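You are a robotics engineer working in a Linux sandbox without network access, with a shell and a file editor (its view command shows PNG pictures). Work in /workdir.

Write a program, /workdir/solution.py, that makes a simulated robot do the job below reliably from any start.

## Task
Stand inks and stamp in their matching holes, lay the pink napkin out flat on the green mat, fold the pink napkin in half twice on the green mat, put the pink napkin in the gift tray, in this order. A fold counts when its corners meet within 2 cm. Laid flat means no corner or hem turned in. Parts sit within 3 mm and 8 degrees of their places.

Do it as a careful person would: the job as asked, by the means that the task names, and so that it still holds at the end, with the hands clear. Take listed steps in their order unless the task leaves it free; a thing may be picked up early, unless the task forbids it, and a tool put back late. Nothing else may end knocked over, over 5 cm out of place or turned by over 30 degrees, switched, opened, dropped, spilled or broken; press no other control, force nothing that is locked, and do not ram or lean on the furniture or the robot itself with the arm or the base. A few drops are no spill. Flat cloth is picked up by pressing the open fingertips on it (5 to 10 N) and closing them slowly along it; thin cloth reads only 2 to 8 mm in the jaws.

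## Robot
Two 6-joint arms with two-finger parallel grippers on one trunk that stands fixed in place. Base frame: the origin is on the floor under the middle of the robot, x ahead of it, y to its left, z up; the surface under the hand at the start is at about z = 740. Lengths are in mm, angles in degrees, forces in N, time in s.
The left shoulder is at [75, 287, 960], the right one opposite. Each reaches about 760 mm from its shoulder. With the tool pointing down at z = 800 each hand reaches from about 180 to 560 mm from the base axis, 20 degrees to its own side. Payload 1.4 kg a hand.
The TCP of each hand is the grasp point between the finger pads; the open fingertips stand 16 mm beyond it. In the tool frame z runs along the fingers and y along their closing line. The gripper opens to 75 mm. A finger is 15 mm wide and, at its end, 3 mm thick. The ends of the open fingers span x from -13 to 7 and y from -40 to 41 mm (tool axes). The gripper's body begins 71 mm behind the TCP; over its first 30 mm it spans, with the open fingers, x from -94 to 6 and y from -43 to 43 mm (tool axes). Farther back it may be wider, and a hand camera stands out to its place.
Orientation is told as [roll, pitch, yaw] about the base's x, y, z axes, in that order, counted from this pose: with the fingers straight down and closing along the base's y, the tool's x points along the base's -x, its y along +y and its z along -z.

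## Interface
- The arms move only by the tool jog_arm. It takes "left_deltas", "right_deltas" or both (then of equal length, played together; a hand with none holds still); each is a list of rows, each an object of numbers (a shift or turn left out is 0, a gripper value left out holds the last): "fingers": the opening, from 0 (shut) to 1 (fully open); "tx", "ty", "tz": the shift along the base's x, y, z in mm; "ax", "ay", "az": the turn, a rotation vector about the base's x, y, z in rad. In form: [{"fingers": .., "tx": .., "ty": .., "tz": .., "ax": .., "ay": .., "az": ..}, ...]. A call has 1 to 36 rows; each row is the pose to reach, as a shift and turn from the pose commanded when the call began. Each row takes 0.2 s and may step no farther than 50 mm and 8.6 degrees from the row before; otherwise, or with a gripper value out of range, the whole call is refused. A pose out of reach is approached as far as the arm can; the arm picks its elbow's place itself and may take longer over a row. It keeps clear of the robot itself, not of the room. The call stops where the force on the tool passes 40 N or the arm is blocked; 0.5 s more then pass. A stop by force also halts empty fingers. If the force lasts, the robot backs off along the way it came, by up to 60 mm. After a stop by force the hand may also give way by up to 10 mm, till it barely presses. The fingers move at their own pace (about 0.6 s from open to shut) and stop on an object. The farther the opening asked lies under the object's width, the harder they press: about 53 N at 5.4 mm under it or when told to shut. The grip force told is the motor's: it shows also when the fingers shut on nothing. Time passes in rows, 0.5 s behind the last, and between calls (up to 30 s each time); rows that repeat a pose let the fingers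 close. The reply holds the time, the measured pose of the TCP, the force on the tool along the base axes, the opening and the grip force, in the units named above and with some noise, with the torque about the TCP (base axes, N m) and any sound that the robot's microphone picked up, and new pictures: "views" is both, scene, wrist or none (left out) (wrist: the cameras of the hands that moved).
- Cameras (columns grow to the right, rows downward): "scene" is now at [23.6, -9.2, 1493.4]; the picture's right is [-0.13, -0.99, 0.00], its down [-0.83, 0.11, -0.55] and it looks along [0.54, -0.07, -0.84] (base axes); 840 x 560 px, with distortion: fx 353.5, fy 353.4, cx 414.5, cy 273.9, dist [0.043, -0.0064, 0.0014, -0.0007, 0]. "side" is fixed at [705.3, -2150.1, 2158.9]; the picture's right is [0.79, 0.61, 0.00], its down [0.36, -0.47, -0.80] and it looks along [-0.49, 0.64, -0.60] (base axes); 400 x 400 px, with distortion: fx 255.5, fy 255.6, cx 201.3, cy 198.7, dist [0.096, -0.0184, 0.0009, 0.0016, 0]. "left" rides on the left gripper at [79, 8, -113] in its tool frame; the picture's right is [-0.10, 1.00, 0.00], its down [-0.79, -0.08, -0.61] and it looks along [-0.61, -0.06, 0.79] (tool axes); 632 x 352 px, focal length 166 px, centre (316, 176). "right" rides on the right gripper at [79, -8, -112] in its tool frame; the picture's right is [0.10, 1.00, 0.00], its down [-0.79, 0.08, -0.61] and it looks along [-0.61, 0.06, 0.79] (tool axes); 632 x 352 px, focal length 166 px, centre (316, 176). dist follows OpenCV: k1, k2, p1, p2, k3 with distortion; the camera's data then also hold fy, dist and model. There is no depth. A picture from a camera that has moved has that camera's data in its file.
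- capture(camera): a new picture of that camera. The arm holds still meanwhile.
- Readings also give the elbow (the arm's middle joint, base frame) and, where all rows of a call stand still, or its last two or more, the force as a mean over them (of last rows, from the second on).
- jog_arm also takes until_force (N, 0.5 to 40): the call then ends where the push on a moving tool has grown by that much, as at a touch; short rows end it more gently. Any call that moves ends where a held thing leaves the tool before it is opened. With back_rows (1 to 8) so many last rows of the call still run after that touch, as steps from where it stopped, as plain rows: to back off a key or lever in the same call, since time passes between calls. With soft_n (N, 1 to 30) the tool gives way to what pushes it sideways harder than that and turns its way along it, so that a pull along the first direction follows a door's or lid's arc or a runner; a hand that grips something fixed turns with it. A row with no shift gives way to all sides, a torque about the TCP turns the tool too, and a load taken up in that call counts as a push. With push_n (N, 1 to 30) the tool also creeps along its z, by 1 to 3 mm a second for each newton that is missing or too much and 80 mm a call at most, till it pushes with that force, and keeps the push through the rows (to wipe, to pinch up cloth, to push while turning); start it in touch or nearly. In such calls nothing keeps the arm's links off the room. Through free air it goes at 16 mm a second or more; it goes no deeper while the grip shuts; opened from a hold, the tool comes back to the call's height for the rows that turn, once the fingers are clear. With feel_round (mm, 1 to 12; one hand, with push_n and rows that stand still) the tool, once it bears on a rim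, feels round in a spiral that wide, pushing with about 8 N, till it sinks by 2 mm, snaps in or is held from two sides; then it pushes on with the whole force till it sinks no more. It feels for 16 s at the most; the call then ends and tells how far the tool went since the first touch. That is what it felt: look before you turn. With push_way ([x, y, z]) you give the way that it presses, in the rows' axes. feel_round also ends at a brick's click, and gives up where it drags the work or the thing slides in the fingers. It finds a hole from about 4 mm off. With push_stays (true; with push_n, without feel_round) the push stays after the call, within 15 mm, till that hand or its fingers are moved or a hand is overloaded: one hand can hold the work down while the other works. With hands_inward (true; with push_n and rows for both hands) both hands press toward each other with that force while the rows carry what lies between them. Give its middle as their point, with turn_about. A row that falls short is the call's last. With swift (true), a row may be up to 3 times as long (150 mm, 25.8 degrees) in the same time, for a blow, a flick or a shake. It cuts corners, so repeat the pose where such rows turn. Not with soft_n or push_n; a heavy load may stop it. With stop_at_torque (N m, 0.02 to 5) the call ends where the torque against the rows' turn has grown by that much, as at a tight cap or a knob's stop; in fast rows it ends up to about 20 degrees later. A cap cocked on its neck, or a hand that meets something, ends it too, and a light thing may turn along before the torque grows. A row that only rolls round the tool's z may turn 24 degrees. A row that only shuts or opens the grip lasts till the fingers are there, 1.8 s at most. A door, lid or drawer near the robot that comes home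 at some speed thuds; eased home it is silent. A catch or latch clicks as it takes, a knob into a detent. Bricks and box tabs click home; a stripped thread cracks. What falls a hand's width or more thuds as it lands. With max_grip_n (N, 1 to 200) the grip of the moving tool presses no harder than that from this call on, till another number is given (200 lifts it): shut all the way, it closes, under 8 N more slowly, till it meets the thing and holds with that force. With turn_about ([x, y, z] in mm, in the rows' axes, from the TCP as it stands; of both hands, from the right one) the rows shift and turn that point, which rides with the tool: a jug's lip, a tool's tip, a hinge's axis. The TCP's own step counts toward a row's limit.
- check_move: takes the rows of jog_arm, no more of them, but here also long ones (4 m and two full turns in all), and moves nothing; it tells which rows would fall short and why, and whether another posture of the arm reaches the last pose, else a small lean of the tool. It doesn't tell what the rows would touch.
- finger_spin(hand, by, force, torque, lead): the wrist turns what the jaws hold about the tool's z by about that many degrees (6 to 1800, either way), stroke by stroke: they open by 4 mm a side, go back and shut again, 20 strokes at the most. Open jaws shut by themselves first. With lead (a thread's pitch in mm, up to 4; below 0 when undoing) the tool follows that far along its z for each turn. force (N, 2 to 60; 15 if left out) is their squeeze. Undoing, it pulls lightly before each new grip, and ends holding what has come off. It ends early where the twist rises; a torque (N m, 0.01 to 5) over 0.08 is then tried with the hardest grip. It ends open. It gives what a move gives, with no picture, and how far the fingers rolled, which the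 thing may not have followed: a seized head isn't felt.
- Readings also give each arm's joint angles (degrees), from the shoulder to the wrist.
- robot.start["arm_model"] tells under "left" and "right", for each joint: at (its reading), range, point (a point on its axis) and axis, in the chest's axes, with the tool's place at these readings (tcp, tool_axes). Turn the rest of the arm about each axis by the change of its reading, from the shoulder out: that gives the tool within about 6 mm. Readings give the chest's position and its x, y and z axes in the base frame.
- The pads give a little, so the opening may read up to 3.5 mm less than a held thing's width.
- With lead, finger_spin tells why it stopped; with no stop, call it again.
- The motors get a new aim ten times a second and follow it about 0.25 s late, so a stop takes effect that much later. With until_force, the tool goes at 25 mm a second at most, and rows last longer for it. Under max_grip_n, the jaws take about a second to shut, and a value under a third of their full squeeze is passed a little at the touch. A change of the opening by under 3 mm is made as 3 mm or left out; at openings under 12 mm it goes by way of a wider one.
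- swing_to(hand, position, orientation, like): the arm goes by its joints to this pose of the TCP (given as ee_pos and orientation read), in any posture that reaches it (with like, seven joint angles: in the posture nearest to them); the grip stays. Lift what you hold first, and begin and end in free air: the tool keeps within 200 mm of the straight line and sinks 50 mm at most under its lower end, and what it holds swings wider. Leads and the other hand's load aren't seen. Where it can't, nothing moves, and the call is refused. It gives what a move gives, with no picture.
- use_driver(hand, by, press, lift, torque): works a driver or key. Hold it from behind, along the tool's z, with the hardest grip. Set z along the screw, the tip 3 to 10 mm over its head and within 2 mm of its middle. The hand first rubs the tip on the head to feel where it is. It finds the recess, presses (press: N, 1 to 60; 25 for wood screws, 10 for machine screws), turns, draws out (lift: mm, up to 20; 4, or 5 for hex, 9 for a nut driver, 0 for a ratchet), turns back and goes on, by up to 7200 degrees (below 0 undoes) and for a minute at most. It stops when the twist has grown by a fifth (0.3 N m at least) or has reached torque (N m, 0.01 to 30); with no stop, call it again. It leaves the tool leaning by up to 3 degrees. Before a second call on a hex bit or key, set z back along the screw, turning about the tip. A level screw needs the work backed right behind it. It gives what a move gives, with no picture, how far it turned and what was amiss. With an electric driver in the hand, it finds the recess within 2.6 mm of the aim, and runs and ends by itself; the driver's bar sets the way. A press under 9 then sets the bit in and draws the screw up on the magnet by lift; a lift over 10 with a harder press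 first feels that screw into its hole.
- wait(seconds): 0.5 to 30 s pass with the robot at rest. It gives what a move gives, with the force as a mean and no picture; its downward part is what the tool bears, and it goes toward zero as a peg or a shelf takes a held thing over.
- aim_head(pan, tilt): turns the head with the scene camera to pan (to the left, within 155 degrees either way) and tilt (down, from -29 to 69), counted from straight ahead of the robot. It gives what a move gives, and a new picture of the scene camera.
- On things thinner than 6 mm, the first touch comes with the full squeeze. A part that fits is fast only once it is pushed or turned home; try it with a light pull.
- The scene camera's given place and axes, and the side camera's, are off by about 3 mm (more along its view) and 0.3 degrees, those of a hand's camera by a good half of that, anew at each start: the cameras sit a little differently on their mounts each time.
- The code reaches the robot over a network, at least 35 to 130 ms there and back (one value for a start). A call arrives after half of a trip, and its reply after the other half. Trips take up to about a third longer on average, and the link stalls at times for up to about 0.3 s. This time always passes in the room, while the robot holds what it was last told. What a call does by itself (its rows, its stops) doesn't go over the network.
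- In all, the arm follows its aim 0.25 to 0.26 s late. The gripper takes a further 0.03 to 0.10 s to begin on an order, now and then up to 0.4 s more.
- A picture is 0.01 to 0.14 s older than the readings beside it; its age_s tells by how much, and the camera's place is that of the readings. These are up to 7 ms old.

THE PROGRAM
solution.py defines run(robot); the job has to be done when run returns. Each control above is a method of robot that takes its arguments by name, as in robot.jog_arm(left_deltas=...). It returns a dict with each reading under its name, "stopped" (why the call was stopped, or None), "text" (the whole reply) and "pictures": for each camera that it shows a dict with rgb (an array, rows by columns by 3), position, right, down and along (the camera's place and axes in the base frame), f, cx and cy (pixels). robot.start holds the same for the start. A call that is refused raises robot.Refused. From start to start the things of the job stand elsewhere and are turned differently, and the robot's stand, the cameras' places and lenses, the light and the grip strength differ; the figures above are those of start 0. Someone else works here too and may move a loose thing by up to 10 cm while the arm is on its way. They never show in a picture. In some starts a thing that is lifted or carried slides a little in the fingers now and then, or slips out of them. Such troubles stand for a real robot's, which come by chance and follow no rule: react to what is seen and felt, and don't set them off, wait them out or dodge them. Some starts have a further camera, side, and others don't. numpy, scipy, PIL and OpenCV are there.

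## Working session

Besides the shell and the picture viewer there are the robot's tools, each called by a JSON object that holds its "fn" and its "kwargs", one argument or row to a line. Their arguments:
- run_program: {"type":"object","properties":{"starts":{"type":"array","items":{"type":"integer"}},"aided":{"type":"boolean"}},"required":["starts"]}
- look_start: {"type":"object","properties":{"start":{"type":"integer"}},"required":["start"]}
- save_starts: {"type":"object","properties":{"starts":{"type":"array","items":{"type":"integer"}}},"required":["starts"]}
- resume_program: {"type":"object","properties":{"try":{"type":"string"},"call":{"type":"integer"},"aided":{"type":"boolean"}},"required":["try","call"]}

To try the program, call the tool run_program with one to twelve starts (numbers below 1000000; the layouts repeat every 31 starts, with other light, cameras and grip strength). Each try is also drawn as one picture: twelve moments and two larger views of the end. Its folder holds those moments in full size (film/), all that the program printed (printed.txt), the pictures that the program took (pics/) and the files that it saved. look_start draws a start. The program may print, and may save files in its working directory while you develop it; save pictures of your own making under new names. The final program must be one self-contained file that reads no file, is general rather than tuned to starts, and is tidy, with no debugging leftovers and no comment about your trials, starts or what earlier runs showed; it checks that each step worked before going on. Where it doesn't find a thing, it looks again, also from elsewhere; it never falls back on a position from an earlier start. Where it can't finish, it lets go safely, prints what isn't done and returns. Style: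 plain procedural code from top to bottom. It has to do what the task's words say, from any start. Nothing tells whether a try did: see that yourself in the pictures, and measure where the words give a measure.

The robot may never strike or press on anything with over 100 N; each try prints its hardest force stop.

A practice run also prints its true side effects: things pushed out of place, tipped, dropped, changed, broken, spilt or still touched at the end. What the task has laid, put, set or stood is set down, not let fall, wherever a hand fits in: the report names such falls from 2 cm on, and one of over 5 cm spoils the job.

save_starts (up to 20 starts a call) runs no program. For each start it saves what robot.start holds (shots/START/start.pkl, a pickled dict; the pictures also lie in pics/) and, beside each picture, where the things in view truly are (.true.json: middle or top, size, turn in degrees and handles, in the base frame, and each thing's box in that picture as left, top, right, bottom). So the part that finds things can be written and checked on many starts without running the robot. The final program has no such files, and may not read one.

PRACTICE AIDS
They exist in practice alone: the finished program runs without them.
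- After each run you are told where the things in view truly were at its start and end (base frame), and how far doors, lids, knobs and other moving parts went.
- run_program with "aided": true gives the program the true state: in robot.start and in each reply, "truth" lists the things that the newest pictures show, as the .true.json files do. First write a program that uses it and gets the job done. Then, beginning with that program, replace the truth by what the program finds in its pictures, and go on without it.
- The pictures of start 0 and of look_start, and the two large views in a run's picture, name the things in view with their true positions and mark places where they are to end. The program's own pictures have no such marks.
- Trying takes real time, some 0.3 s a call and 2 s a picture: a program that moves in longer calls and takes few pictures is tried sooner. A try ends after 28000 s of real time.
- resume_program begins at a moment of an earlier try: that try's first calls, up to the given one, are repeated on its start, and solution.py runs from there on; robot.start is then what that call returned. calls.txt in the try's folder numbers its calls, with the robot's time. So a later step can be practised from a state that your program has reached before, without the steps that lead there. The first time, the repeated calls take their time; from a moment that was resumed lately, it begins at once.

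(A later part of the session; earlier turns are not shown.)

```bash
cd /workdir/dev; wc -l p*.py; cat p1_base.py
```

```text
   589 p1_base.py
   167 p2_see.py
   423 p3_parts.py
   551 p4_cloth.py
   165 p5_fold.py
   195 p6_tray.py
    49 p7_main.py
    18 pk.py
    22 plan.py
  2179 total
"""Stands the inks and the stamp in the gift tray, lays the napkin flat, folds it twice and puts it in the tray.

Lengths are in mm and angles in radians unless a name or a comment says degrees.  A pose is (position, rotation
matrix).  S is the dict that holds the robot, its last reply and all that has been measured so far.
"""
import itertools

import cv2
import numpy as np
from scipy.ndimage import gaussian_filter1d, map_coordinates, maximum_filter1d
from scipy.optimize import least_squares
from scipy.spatial.transform import Rotation

# ---------------------------------------------------------------- the arms

SIDES = {'left': 1, 'right': -1}
DOWN = np.diag([-1.0, 1.0, -1.0])
UP = np.array([0.0, 0.0, 1.0])
JOINT_POINTS = np.array([[60, 0, 919], [80, 0, 960], [80, 0, 1224], [325, 0, 1284], [325, 0, 1210], [325, 0, 1210.0]])
JOINT_AXES = np.array([[0, 0, 1], [0, 1, 0], [0, 1, 0], [0, 1, 0], [1, 0, 0], [0, 0, 1.0]])
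HOME_TCP = np.array([281, 0, 1043.7])
JOINT_LOW = np.radians([-140, -80, -68, -172, -80, -112])
JOINT_HIGH = np.radians([140, 110, 80, -5, 80, 112])
BACKLASH = np.radians([0.17, 0.05, 0.02, 0.02, 0.12, 0.07])
STIFFNESS = np.array([80, 80, 80, 10, 10, 10.0])
JOINT_LAG = np.array([0, 0, 0, 0.45, 0.45, 0.45])
TIP = 16.0


def rot(vector):
    return cv2.Rodrigues(np.asarray(vector, float))[0]


def rotvec(R):
    return Rotation.from_matrix(R).as_rotvec()


def unit(v):
    return np.asarray(v, float) / (np.linalg.norm(v, axis=-1, keepdims=True) + 1e-12)


def heading(v):
    return np.degrees(np.arctan2(v[1], v[0]))


def toward(degrees):
    return np.array([np.cos(np.radians(degrees)), np.sin(np.radians(degrees))])


def wrap(degrees, period=360):
    return (degrees + period / 2) % period - period / 2


def at(xy, z):
    return np.array([xy[0], xy[1], z], float)


def grid(*ranges):
    return np.array(list(itertools.product(*ranges)), float)


def tool(yaw=0.0, lean=0.0, roll=0.0):
    """Fingers down, the hand facing yaw, the fingers leaning ahead by lean and to the left by roll (degrees)."""
    yaw, lean, roll = np.radians([yaw, lean, roll])
    return rot([0, 0, yaw]) @ rot([roll, 0, 0]) @ rot([0, -lean, 0]) @ DOWN


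def arm_base(side):
    return np.array([60.0, 300.0 * SIDES[side]])


def forward(side, q):
    R, t = np.eye(3), np.array([0.0, 300.0 * SIDES[side], 0.0])
    for point, axis, angle in zip(JOINT_POINTS, JOINT_AXES, q):
        turn = rot(axis * angle)
        t, R = R @ (point - turn @ point) + t, R @ turn
    return R @ HOME_TCP + t, R @ DOWN


def inverse(side, p, R):
    """Joint angles for a pose; the arm is taken as stretched where the pose is too far."""
    wrist = p + R @ [-44, 0, -166.3] - at(arm_base(side), 960)
    pan = np.arctan2(wrist[1], wrist[0])
    M = rot([0, 0, -pan]) @ R @ DOWN
    pitch, tilt, spin = np.arctan2(M[0, 2], M[2, 2]), -np.arcsin(np.clip(M[1, 2], -1, 1)), np.arctan2(M[1, 0], M[1, 1])
    r, z = np.hypot(wrist[0], wrist[1]) - 20 + 74 * np.sin(pitch), wrist[2] + 74 * np.cos(pitch)
    upper, fore, span = 264.0, np.hypot(245, 60), np.hypot(r, z)
    shoulder = np.arctan2(r, z) - np.arccos(np.clip((upper ** 2 + span ** 2 - fore ** 2) / (2 * upper * span), -1, 1))
    slope = np.arctan2(r - upper * np.sin(shoulder), z - upper * np.cos(shoulder)) - np.arctan2(245, 60)
    return np.array([pan, shoulder, slope - shoulder, pitch - slope, tilt, spin])


def read_pose(reply, side):
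    R = Rotation.from_euler('xyz', reply[side + '_orientation'], degrees=True).as_matrix() @ DOWN
    return np.array(reply[side + '_ee_pos'], float), R


def true_pose(side, model, q):
    """Where the tool is at these joint readings; model holds joint offsets (degrees), base shift, camera errors."""
    p, R = forward(side, q + np.radians(model[:6]))
    return p + model[6:9], R


def joints_for(S, side, p, R):
    model = S['model'][side]
    return inverse(side, p - model[6:9], R) - np.radians(model[:6])


def margin(S, side, p, R):
    """Degrees that the joints have left to their limits at a pose; below 0 it is out of reach."""
    q = joints_for(S, side, p, R)
    return np.degrees(min((q - JOINT_LOW).min(), (JOINT_HIGH - q).min()))


def joints_read(S, side):
    return inverse(side, *read_pose(S['reply'], side))


def joints_now(S, side):
    q = joints_read(S, side)
    return q - BACKLASH * np.tanh((S['command'][side] - q) / 0.003)


def hand(S, side):
    return true_pose(side, S['model'][side], joints_now(S, side))


def friction(q):
    """By how much each joint's command has to lead it before it moves."""
    reach = 264 * np.sin(q[1]) + 130
    return np.radians([0.25, 0.35 + 0.0042 * max(reach, 60), 1.0, 0.7, 0.85, 0.75])


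# ---------------------------------------------------------------- moving

class Trouble(Exception):
    """The job cannot be carried on."""


def send(S, plans, fingers=None, **options):
    """Plays rows of commanded joint angles, one list for each side, and keeps track of the command."""
    count = len(next(iter(plans.values())))
    for first in range(0, count, 36):
        rows = {}
        for side, plan in plans.items():
            p0, R0 = forward(side, S['command'][side])
            rows[side + '_deltas'] = []
            for k in range(first, min(first + 36, count)):
                p, R = forward(side, plan[k])
                row = dict(zip(('tx', 'ty', 'tz', 'ax', 'ay', 'az'), map(float, np.r_[p - p0, rotvec(R @ R0.T)])))
                if fingers and side in fingers:
                    openings = np.atleast_1d(fingers[side])
                    row['fingers'] = float(np.clip(openings[min(k, len(openings) - 1)] / 75, 0, 1))
                rows[side + '_deltas'].append(row)
        if first + 36 < count:
            S['reply'] = S['robot'].jog_arm(**rows, **dict(options, views='none'))
        else:
            S['reply'] = S['robot'].jog_arm(**rows, **dict({'views': 'none'}, **options))
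        for side, plan in plans.items():
            S['command'][side] = plan[min(first + 36, count) - 1]
        if S['reply']['stopped']:
            print('stopped:', S['reply']['stopped'])
            for side in plans:
                S['command'][side] = joints_read(S, side)
                S['aim'][side] = hand(S, side)
            return False
        if 'out of reach' in S['reply']['text']:
            for side in plans:
                start_afresh(S, side)
            return False
    return True


def start_afresh(S, side):
    """Makes the command known again, after the robot has changed it by itself, by swinging to where the hand is."""
    reply = S['reply']
    S['command'][side] = joints_read(S, side)
    try:
        S['reply'] = S['robot'].swing_to(hand=side, position=list(reply[side + '_ee_pos']), like=list(reply[side + '_joint angles']),
                                         orientation=list(reply[side + '_orientation']))
    except S['robot'].Refused as refusal:
        print('refused:', refusal)
    S['aim'][side] = hand(S, side)


def between(a, b, share):
    return a[0] + (b[0] - a[0]) * share, rot(rotvec(b[1] @ a[1].T) * share) @ a[1]


def move(S, paths, step=38.0, turn=6.5, hold=0, fingers=None, **options):
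    """Leads the hands through lists of true poses, with the joints' friction allowed for.  False if stopped."""
    paths = {side: [S['aim'][side]] + (path if isinstance(path, list) else [path]) for side, path in paths.items()}
    poses = {side: [] for side in paths}
    for k in range(len(next(iter(paths.values()))) - 1):
        need = max(max(np.linalg.norm(path[k + 1][0] - path[k][0]) / step,
                       np.degrees(np.linalg.norm(rotvec(path[k + 1][1] @ path[k][1].T))) / turn) for path in paths.values())
        count = max(1, int(np.ceil(need - 1e-6)))
        for side, path in paths.items():
            poses[side] += [between(path[k], path[k + 1], (i + 1) / count) for i in range(count)]
    plans = {}
    for side, path in paths.items():
        last = joints_read(S, side)
        lead = S['command'][side] - last
        plans[side] = []
        angles = [np.clip(joints_for(S, side, *pose), JOINT_LOW, JOINT_HIGH) for pose in poses[side]]
        for q, after in zip(angles, angles[1:] + angles[-1:]):
            limit = friction(q)
            lead = np.clip(lead + np.clip(5 * (q - last), -0.7 * limit, 0.7 * limit), -limit, limit)
            plans[side].append(q + lead + JOINT_LAG * (after - q))
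            last = q
        plans[side] += plans[side][-1:] * hold
        S['aim'][side] = path[-1]
    return send(S, in_small_steps(S, plans), fingers, **options)


def in_small_steps(S, plans):
    """Splits any row that is longer than the robot accepts."""
    def too_long(side, rows):
        poses = [forward(side, q) for q in rows]
        return any(np.linalg.norm(p1 - p0) > 48.5 or np.degrees(np.linalg.norm(rotvec(R1 @ R0.T))) > 8.3
                   for (p0, R0), (p1, R1) in zip(poses, poses[1:]))

    result = {side: [S['command'][side]] for side in plans}
    for k in range(len(next(iter(plans.values())))):
        count = 2
        while any(too_long(side, np.linspace(result[side][-1], plan[k], count)) for side, plan in plans.items()):
            count += 1
        for side, plan in plans.items():
            result[side] += list(np.linspace(result[side][-1], plan[k], count)[1:])
    return {side: rows[1:] for side, rows in result.items()}


def miss(S, side):
    """How far the fingertips are from where they are meant to be."""
    (p, R), (p_aim, R_aim) = hand(S, side), S['aim'][side]
    return p + TIP * R[:, 2] - p_aim - TIP * R_aim[:, 2]


def settle(S, sides, within=1.5, tries=4):
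    """Works off what friction has left between the hands and their aims, the slant of the closing line included."""
    for _ in range(tries):
        plans = {}
        for side in sides:
            slant = np.degrees(hand(S, side)[1][2, 1] - S['aim'][side][1][2, 1])
            if max(np.linalg.norm(miss(S, side)), 4 * abs(slant)) > within:
                goal, q = joints_for(S, side, *S['aim'][side]), joints_read(S, side)
                error = goal - joints_now(S, side)
                way, lead = np.sign(error), S['command'][side] - q
                wanted = q + error + way * np.clip(way * lead, 0.65 * friction(q), friction(q) + np.radians(1.5))
                plans[side] = [np.where(np.abs(error) > np.radians(0.08), wanted, S['command'][side])] * 2
        if not plans or not send(S, in_small_steps(S, plans)):
            break


def tips_at(point, R):
    """The pose that puts the fingertips at a point."""
    return np.asarray(point, float) - TIP * R[:, 2], R


def reaching(S, side, point, yaw=None, lean=10, spare=10, roll=0):
    """Yaw and lean, as near to the wished ones as reach allows, for the fingertips at a point; None if too far."""
    bearing = heading(point[:2] - arm_base(side))
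    yaw = bearing if yaw is None else bearing + wrap(yaw - bearing)
    options = [(extra + 45 * share * abs(yaw - bearing) / 30, yaw + share * (bearing - yaw), lean + extra)
               for share in np.linspace(0, 1, 6) for extra in range(0, 90 - int(lean), 3)]
    for _, turned, leaned in sorted(options):
        if margin(S, side, *tips_at(point, tool(turned, leaned, roll))) > spare:
            return turned, leaned
    return None


def grip(S, openings, rows=3, **options):
    """Moves the fingers to these openings (mm) with the arms at rest."""
    return send(S, {side: [S['command'][side]] * rows for side in openings}, openings, **options)


def width(S, side):
    return S['reply'][side + '_width']


def parked(side):
    return np.array([270.0, 300.0 if side == 'left' else -400.0, 1130.0]), tool(0 if side == 'left' else -25, 35)


def park(S, sides=tuple(SIDES), **options):
    return move(S, {side: parked(side) for side in sides}, step=44, **options)


# ---------------------------------------------------------------- cameras

def camera_axes(pic):
    u, _, v = np.linalg.svd(np.array([pic['right'], pic['down'], pic['along']], float).T)
    return u @ v


def placed(pic, p, R):
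    return dict(pic, position=np.asarray(p, float), right=R[:, 0], down=R[:, 1], along=R[:, 2])


def nudged(pic, x):
    return placed(pic, pic['position'] + x[:3], rot(np.radians(x[3:6])) @ camera_axes(pic))


def project(pic, points):
    c = (np.asarray(points, float) - pic['position']) @ np.array([pic['right'], pic['down'], pic['along']], float).T
    depth = np.maximum(c[..., 2], 1e-3)
    x, y = c[..., 0] / depth, c[..., 1] / depth
    if 'dist' in pic:
        k1, k2, p1, p2, k3 = pic['dist']
        r2 = np.minimum(x * x + y * y, 3.0)
        k = 1 + r2 * (k1 + r2 * (k2 + r2 * k3))
        x, y = x * k + 2 * p1 * x * y + p2 * (r2 + 2 * x * x), y * k + p1 * (r2 + 2 * y * y) + 2 * p2 * x * y
    return np.stack([x * pic['f'] + pic['cx'], y * pic.get('fy', pic['f']) + pic['cy']], -1)


def rays(pic, pixels):
    K = np.array([[pic['f'], 0, pic['cx']], [0, pic.get('fy', pic['f']), pic['cy']], [0, 0, 1]])
    flat = np.asarray(pixels, float).reshape(-1, 1, 2)
    flat = cv2.undistortPoints(flat, K, np.array(pic.get('dist', np.zeros(5)), float)).reshape(-1, 2)
    return np.c_[flat, np.ones(len(flat))] @ camera_axes(pic).T


def on_plane(pic, pixels, z):
    d = rays(pic, pixels)
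    return pic['position'] + d * ((z - pic['position'][2]) / np.minimum(d[:, 2], -1e-3))[:, None]


def in_picture(pic, pixels, border=2):
    height, breadth = pic['rgb'].shape[:2]
    return ((pixels >= border) & (pixels <= [breadth - 1 - border, height - 1 - border])).all(-1)


def sample(image, pixels):
    """The image's values at any array of pixel positions."""
    flat = np.asarray(pixels, float).reshape(-1, 2)
    layers = image[..., None] if image.ndim == 2 else image
    values = np.stack([map_coordinates(layers[..., c], flat.T[::-1], output=np.float32, order=1, mode='nearest')
                       for c in range(layers.shape[2])], -1)
    return values.reshape(np.shape(pixels)[:-1] + image.shape[2:])


def mounted(pic, mount, side, model, q):
    """A hand camera's picture with the place that the arm's model gives it."""
    p, R = true_pose(side, model, q)
    return placed(pic, p + R @ (mount[0] + model[9:12]), R @ rot(np.radians(model[12:15])) @ mount[1])


def hand_picture(S, side):
    """A new picture of a hand's camera, placed where that camera truly is."""
    S['reply'] = S['robot'].jog_arm(**{side + '_deltas': [{}]}, views='wrist')
    pic = S['reply']['pictures'][side]
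    p, R = read_pose(S['reply'], side)
    S['mount'][side] = R.T @ (np.array(pic['position'], float) - p), R.T @ camera_axes(pic)
    return dict(mounted(pic, S['mount'][side], side, S['model'][side], joints_now(S, side)), side=side,
                white=S['white'].get(side))


def head_picture(S):
    pic = S['robot'].capture(camera='scene')['pictures']['scene']
    return nudged(dict(pic, position=np.array(pic['position'], float), white=S['white'].get('head')), S['head error'])


# ---------------------------------------------------------------- the mat, and calibrating on its grid

TABLE_Z = 740.0
MAT_Z = 742.0
MAT_SIZE = np.array([380.0, 420.0])
GRID_SHARE = 0.9434


def to_frame(frame, points):
    """Points in a flat frame (x, y, turn)."""
    c, s = np.cos(frame[2]), np.sin(frame[2])
    return (np.asarray(points, float)[..., :2] - frame[:2]) @ np.array([[c, -s], [s, c]])


def from_frame(frame, points, z):
    c, s = np.cos(frame[2]), np.sin(frame[2])
    xy = np.asarray(points, float) @ np.array([[c, s], [-s, c]]) + frame[:2]
    return np.concatenate([xy, np.broadcast_to(z, xy.shape[:-1])[..., None]], -1)


def smooth(pic, sigma=1.0):
    return cv2.GaussianBlur(pic['rgb'].astype(np.float32), (0, 0), sigma)


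def square(size):
    return np.ones((size, size), np.uint8)


def mat_mask(pic):
    red, green, blue = np.moveaxis(smooth(pic), -1, 0)
    mask = (((green - red) / (green + red + 20) > 0.09) & (green > 0.95 * blue)).astype(np.uint8)
    mask = cv2.morphologyEx(cv2.morphologyEx(mask, cv2.MORPH_CLOSE, square(5)), cv2.MORPH_OPEN, square(5))
    count, labels, stats, _ = cv2.connectedComponentsWithStats(mask)
    if count < 2:
        return mask
    return np.isin(labels, 1 + np.flatnonzero(stats[1:, 4] > 0.1 * stats[1:, 4].max())).astype(np.uint8)


def mat_rim(pic, mask):
    """Pixels where the mat borders on the bare table."""
    outlines = cv2.findContours(mask, cv2.RETR_EXTERNAL, cv2.CHAIN_APPROX_NONE)[0]
    if not outlines:
        return np.zeros((0, 2))
    rim = np.vstack([outline[:, 0] for outline in outlines]).astype(float)
    rim = rim[in_picture(pic, rim, 5)][::2]
    soft = cv2.GaussianBlur(mask.astype(np.float32), (0, 0), 2)
    inward = sample(np.dstack([cv2.Sobel(soft, -1, 1, 0), cv2.Sobel(soft, -1, 0, 1)]), rim)
    inward /= np.linalg.norm(inward, axis=1)[:, None] + 1e-6
    image = smooth(pic)
    greenness = (image[..., 1] - image[..., 0]) / (image[..., 1] + image[..., 0] + 20)
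    sharp = sample(greenness, rim + 2.5 * inward) - sample(greenness, rim - 2.5 * inward) > 0.12
    red, green, blue = sample(image, rim - 4 * inward).T
    bare = (green > 0.95 * np.median(image[..., 1][mask > 0])) & (red + blue < 2.14 * green) & (blue > 0.64 * red)
    return rim[sharp & bare]


def off_rim(mat, points):
    return (np.abs(to_frame(mat, points)) - MAT_SIZE / 2).max(-1)


def softened(errors, scale):
    return np.sign(errors) * scale * np.sqrt(np.log1p((errors / scale) ** 2))


def grid_marks(pic, mat, mask, reach):
    """Points of the mat's grid lines, the pixels where those lines show, and the lines' normals in the picture."""
    lines = np.linspace(-0.5, 0.5, 17) * GRID_SHARE
    middles = (lines[1:] + lines[:-1]) / 2
    a, b = [v.ravel() for v in np.meshgrid(lines, np.r_[middles - 0.01, middles + 0.01])]
    marks, across = np.r_[np.c_[a, b], np.c_[b, a]] * MAT_SIZE, np.repeat(np.eye(2), len(a), 0)
    offsets = np.arange(-11, 11.01, 0.5)
    scans = project(pic, from_frame(mat, marks[:, None] + across[:, None] * offsets[:, None], MAT_Z))
    along = project(pic, from_frame(mat, marks + across[:, ::-1], MAT_Z)) - scans[:, 22]
    normals = along[:, ::-1] * [-1, 1] / (np.linalg.norm(along, axis=1)[:, None] + 1e-9)
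    usable = in_picture(pic, scans).all(1) & (np.abs(((scans[:, 24] - scans[:, 22]) * normals).sum(1)) > 0.25)
    marks, scans, normals = marks[usable], scans[usable], normals[usable]
    light = smooth(pic, 0.7)[..., :2].sum(2)
    profiles = map_coordinates(light - cv2.GaussianBlur(light, (0, 0), 1.8), [scans[..., 1], scans[..., 0]], order=3)
    n, i = np.arange(len(marks)), np.argmax(np.where(np.abs(offsets) <= reach, profiles, -99), 1).clip(1, 43)
    before, peak, after = profiles[n, i - 1], profiles[n, i], profiles[n, i + 1]
    shift = np.clip(0.5 * (before - after) / np.minimum(before - 2 * peak + after, -1e-6), -1, 1)
    found = scans[n, i] + shift[:, None] * (scans[n, i + 1] - scans[n, i - 1]) / 2
    good = (peak > 2.5) & (peak >= before) & (peak >= after) & (sample(cv2.erode(mask, square(5)), found) > 0.5)
    return marks[good], found[good], normals[good]


def find_mat(pic):
    """The mat's frame and the head camera's small error, or None."""
    mask = mat_mask(pic)
    rim_pixels = mat_rim(pic, mask)
    if len(rim_pixels) < 60:
        return None
    rim = on_plane(pic, rim_pixels, MAT_Z)
    inside = on_plane(pic, np.argwhere(mask)[::7, ::-1], MAT_Z)[:, :2].astype(np.float32)
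    middle, _, turn = cv2.minAreaRect(inside)
    best = None
    for quarter in (0, 90):
        mat = np.r_[middle, np.radians(wrap(turn + quarter, 180))]
        for scale in (10, 2):
            mat = least_squares(lambda m: softened(off_rim(m, rim), scale), mat, x_scale=[1, 1, 0.01]).x
        x = np.r_[np.zeros(6), mat]
        for reach, scale in ((10, 2), (6, 0.6), (3, 0.3)):
            marks, found, normals = grid_marks(nudged(pic, x), x[6:], mask, reach)
            fit = least_squares(lambda v: np.r_[softened(((project(nudged(pic, v), from_frame(v[6:], marks, MAT_Z))
                                                           - found) * normals).sum(1), scale),
                                                v[:6] / [3, 3, 4, 0.3, 0.3, 0.3] * 0.4], x, x_scale='jac')
            x = fit.x
        score = np.sum(np.abs(fit.fun[:-6]) < 0.35)
        on_rim = np.mean(np.abs(off_rim(x[6:], on_plane(nudged(pic, x), rim_pixels, MAT_Z))) < 8)
        if score > max(150, 0.7 * len(marks)) and on_rim > 0.75 and (best is None or score > best[0]):
            best = score, x[6:], x[:6]
    return best and best[1:]


def place_by_mat(pic, mat, rough):
    """The picture with its camera placed by the mat's grid, or None.  rough: the rim is matched first."""
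    mask = mat_mask(pic)
    rim = mat_rim(pic, mask)
    if rough:
        rim = rim[np.abs(off_rim(mat, on_plane(pic, rim, MAT_Z))) < 80] if len(rim) else rim
        if len(rim) < 40:
            return None
        weight = 250 / np.linalg.norm(on_plane(pic, rim, MAT_Z) - pic['position'], axis=1)
        x = np.zeros(6)
        for scale in (20, 6, 2):
            x = least_squares(lambda v: np.r_[0.3 * softened(off_rim(mat, on_plane(nudged(pic, v), rim, MAT_Z)) * weight,
                                                             scale), v / [4, 4, 4, 2.5, 2.5, 2.5]], x).x
        pic = nudged(pic, x)
    for reach, scale in ((10, 2), (8, 1), (5, 0.4), (3, 0.3))[0 if rough else 2:]:
        marks, found, normals = grid_marks(pic, mat, mask, reach)
        if len(marks) < 150:
            return None
        points = from_frame(mat, marks, MAT_Z)
        fit = least_squares(lambda v: np.r_[((project(nudged(pic, v), points) - found) * normals).sum(1), v * 0.03],
                            np.zeros(6), loss='cauchy', f_scale=scale)
        pic = nudged(pic, fit.x)
    if np.mean(np.abs(fit.fun[:-6]) < 0.5) < 0.85:
        return None
    if rough and np.mean(np.abs(off_rim(mat, on_plane(pic, rim, MAT_Z))) > 12) > 0.15:
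        return None
    return pic


def table_white(pic, mat):
    """The colour in which this camera shows the white table round the mat."""
    points = from_frame(mat, grid(np.arange(-220, 300, 15), np.arange(-400, 400, 15)), TABLE_Z)
    pixels = project(pic, points[off_rim(mat, points) > 15])
    colours = sample(smooth(pic), pixels[in_picture(pic, pixels)])
    colours = colours[(colours.min(1) > 0.62 * colours.max(1)) & (colours.max(1) < 252)]
    if len(colours) < 10:
        return np.full(3, 200, np.float32)
    return np.median(colours[colours[:, 1] > 0.7 * np.percentile(colours[:, 1], 80)], 0)


def learn_from(S, side, pic, rough=False):
    """Improves the arm's model by a hand picture that shows the mat.  False if the grid was not found."""
    seen = place_by_mat(pic, S['mat'], rough)
    if seen is None:
        return False
    S['sightings'][side].append((joints_now(S, side), seen['position'], camera_axes(seen)))
    mount = S['mount'][side]

    def errors(model):
        parts = [model / np.r_[0.6, 1, 1.2, 3, 3, 3, 12, 12, 8, 1.5, 1.5, 2.5, 0.25, 0.25, 0.25] * 0.6]
        for q, position, axes in S['sightings'][side][-24:]:
            guess = mounted({}, mount, side, model, q)
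            turn = rotvec(camera_axes(guess) @ axes.T)
            shift = guess['position'] - position + np.cross(turn, -axes @ mount[1].T @ mount[0])
            parts.append(softened(np.r_[shift, 5 * np.degrees(turn)], 8 if rough else 2))
        return np.concatenate(parts)

    goal = joints_for(S, side, *S['aim'][side])
    S['model'][side] = least_squares(errors, S['model'][side]).x
    S['aim'][side] = true_pose(side, S['model'][side], goal)
    return True


def calibrate(S, side):
    """Shows the mat to a hand's camera from several sides and fits the arm's model to it."""
    sign, whites = SIDES[side], []
    views = [(20, 70, 930, 0, 5, 0), (110, 0, 900, 45, 28, 0), (30, -60, 880, -15, 15, 0), (-40, 40, 850, -55, 0, 8),
             (-60, 130, 840, 20, 0, -10), (120, 130, 850, -30, 30, 0), (0, 0, 960, 0, 10, 0), (50, 100, 900, 30, 15, 0)]
    for count, (ahead, aside, z, turn, lean, roll) in enumerate(views):
        if count >= 6 and len(S['sightings'][side]) >= 5:
            break
        p = np.array([S['mat'][0] + ahead, np.clip(S['mat'][1] + sign * aside, -150, 150), z])
        p[1] = sign * max(sign * p[1], -70)
        bearing = heading(p[:2] - arm_base(side))
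        for extra in range(0, 40, 4):
            R = tool(bearing, lean + extra, sign * roll) @ rot([0, 0, np.radians(sign * turn + bearing / 2)])
            if margin(S, side, p, R) > 8:
                break
            p[:2] -= 8 * toward(bearing)
        move(S, {side: (p, R)}, step=44, hold=1, fingers={side: 75})
        pic = hand_picture(S, side)
        learn_from(S, side, pic, rough=True)
        whites.append(table_white(pic, S['mat']))
    S['white'][side] = np.median(whites, 0)
    if len(S['sightings'][side]) < 3:
        raise Trouble(f'the {side} hand camera does not find the grid of the mat')


def begin(robot):
    S = {'robot': robot, 'reply': robot.start, 'head error': np.zeros(6), 'mount': {}, 'white': {}, 'dice': np.random.default_rng(0),
         'model': {side: np.zeros(15) for side in SIDES}, 'sightings': {side: [] for side in SIDES}}
    S['command'] = {side: joints_read(S, side) for side in SIDES}
    S['aim'] = {side: hand(S, side) for side in SIDES}
    return S


def get_ready(S):
    """Clears the head's view, finds the mat and calibrates both arms on it."""
    park(S)
    for pan, tilt in ((0, 58), (0, 52), (10, 60), (-10, 60)):
        S['reply'] = S['robot'].aim_head(pan=pan, tilt=tilt)
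        pic = S['reply']['pictures']['scene']
        found = find_mat(dict(pic, position=np.array(pic['position'], float)))
        if found:
            break
    else:
        raise Trouble('the green mat is not in view')
    S['mat'], S['head error'] = found
    S['white']['head'] = table_white(pic, S['mat'])
    for side in SIDES:
        calibrate(S, side)
        park(S, [side])
```

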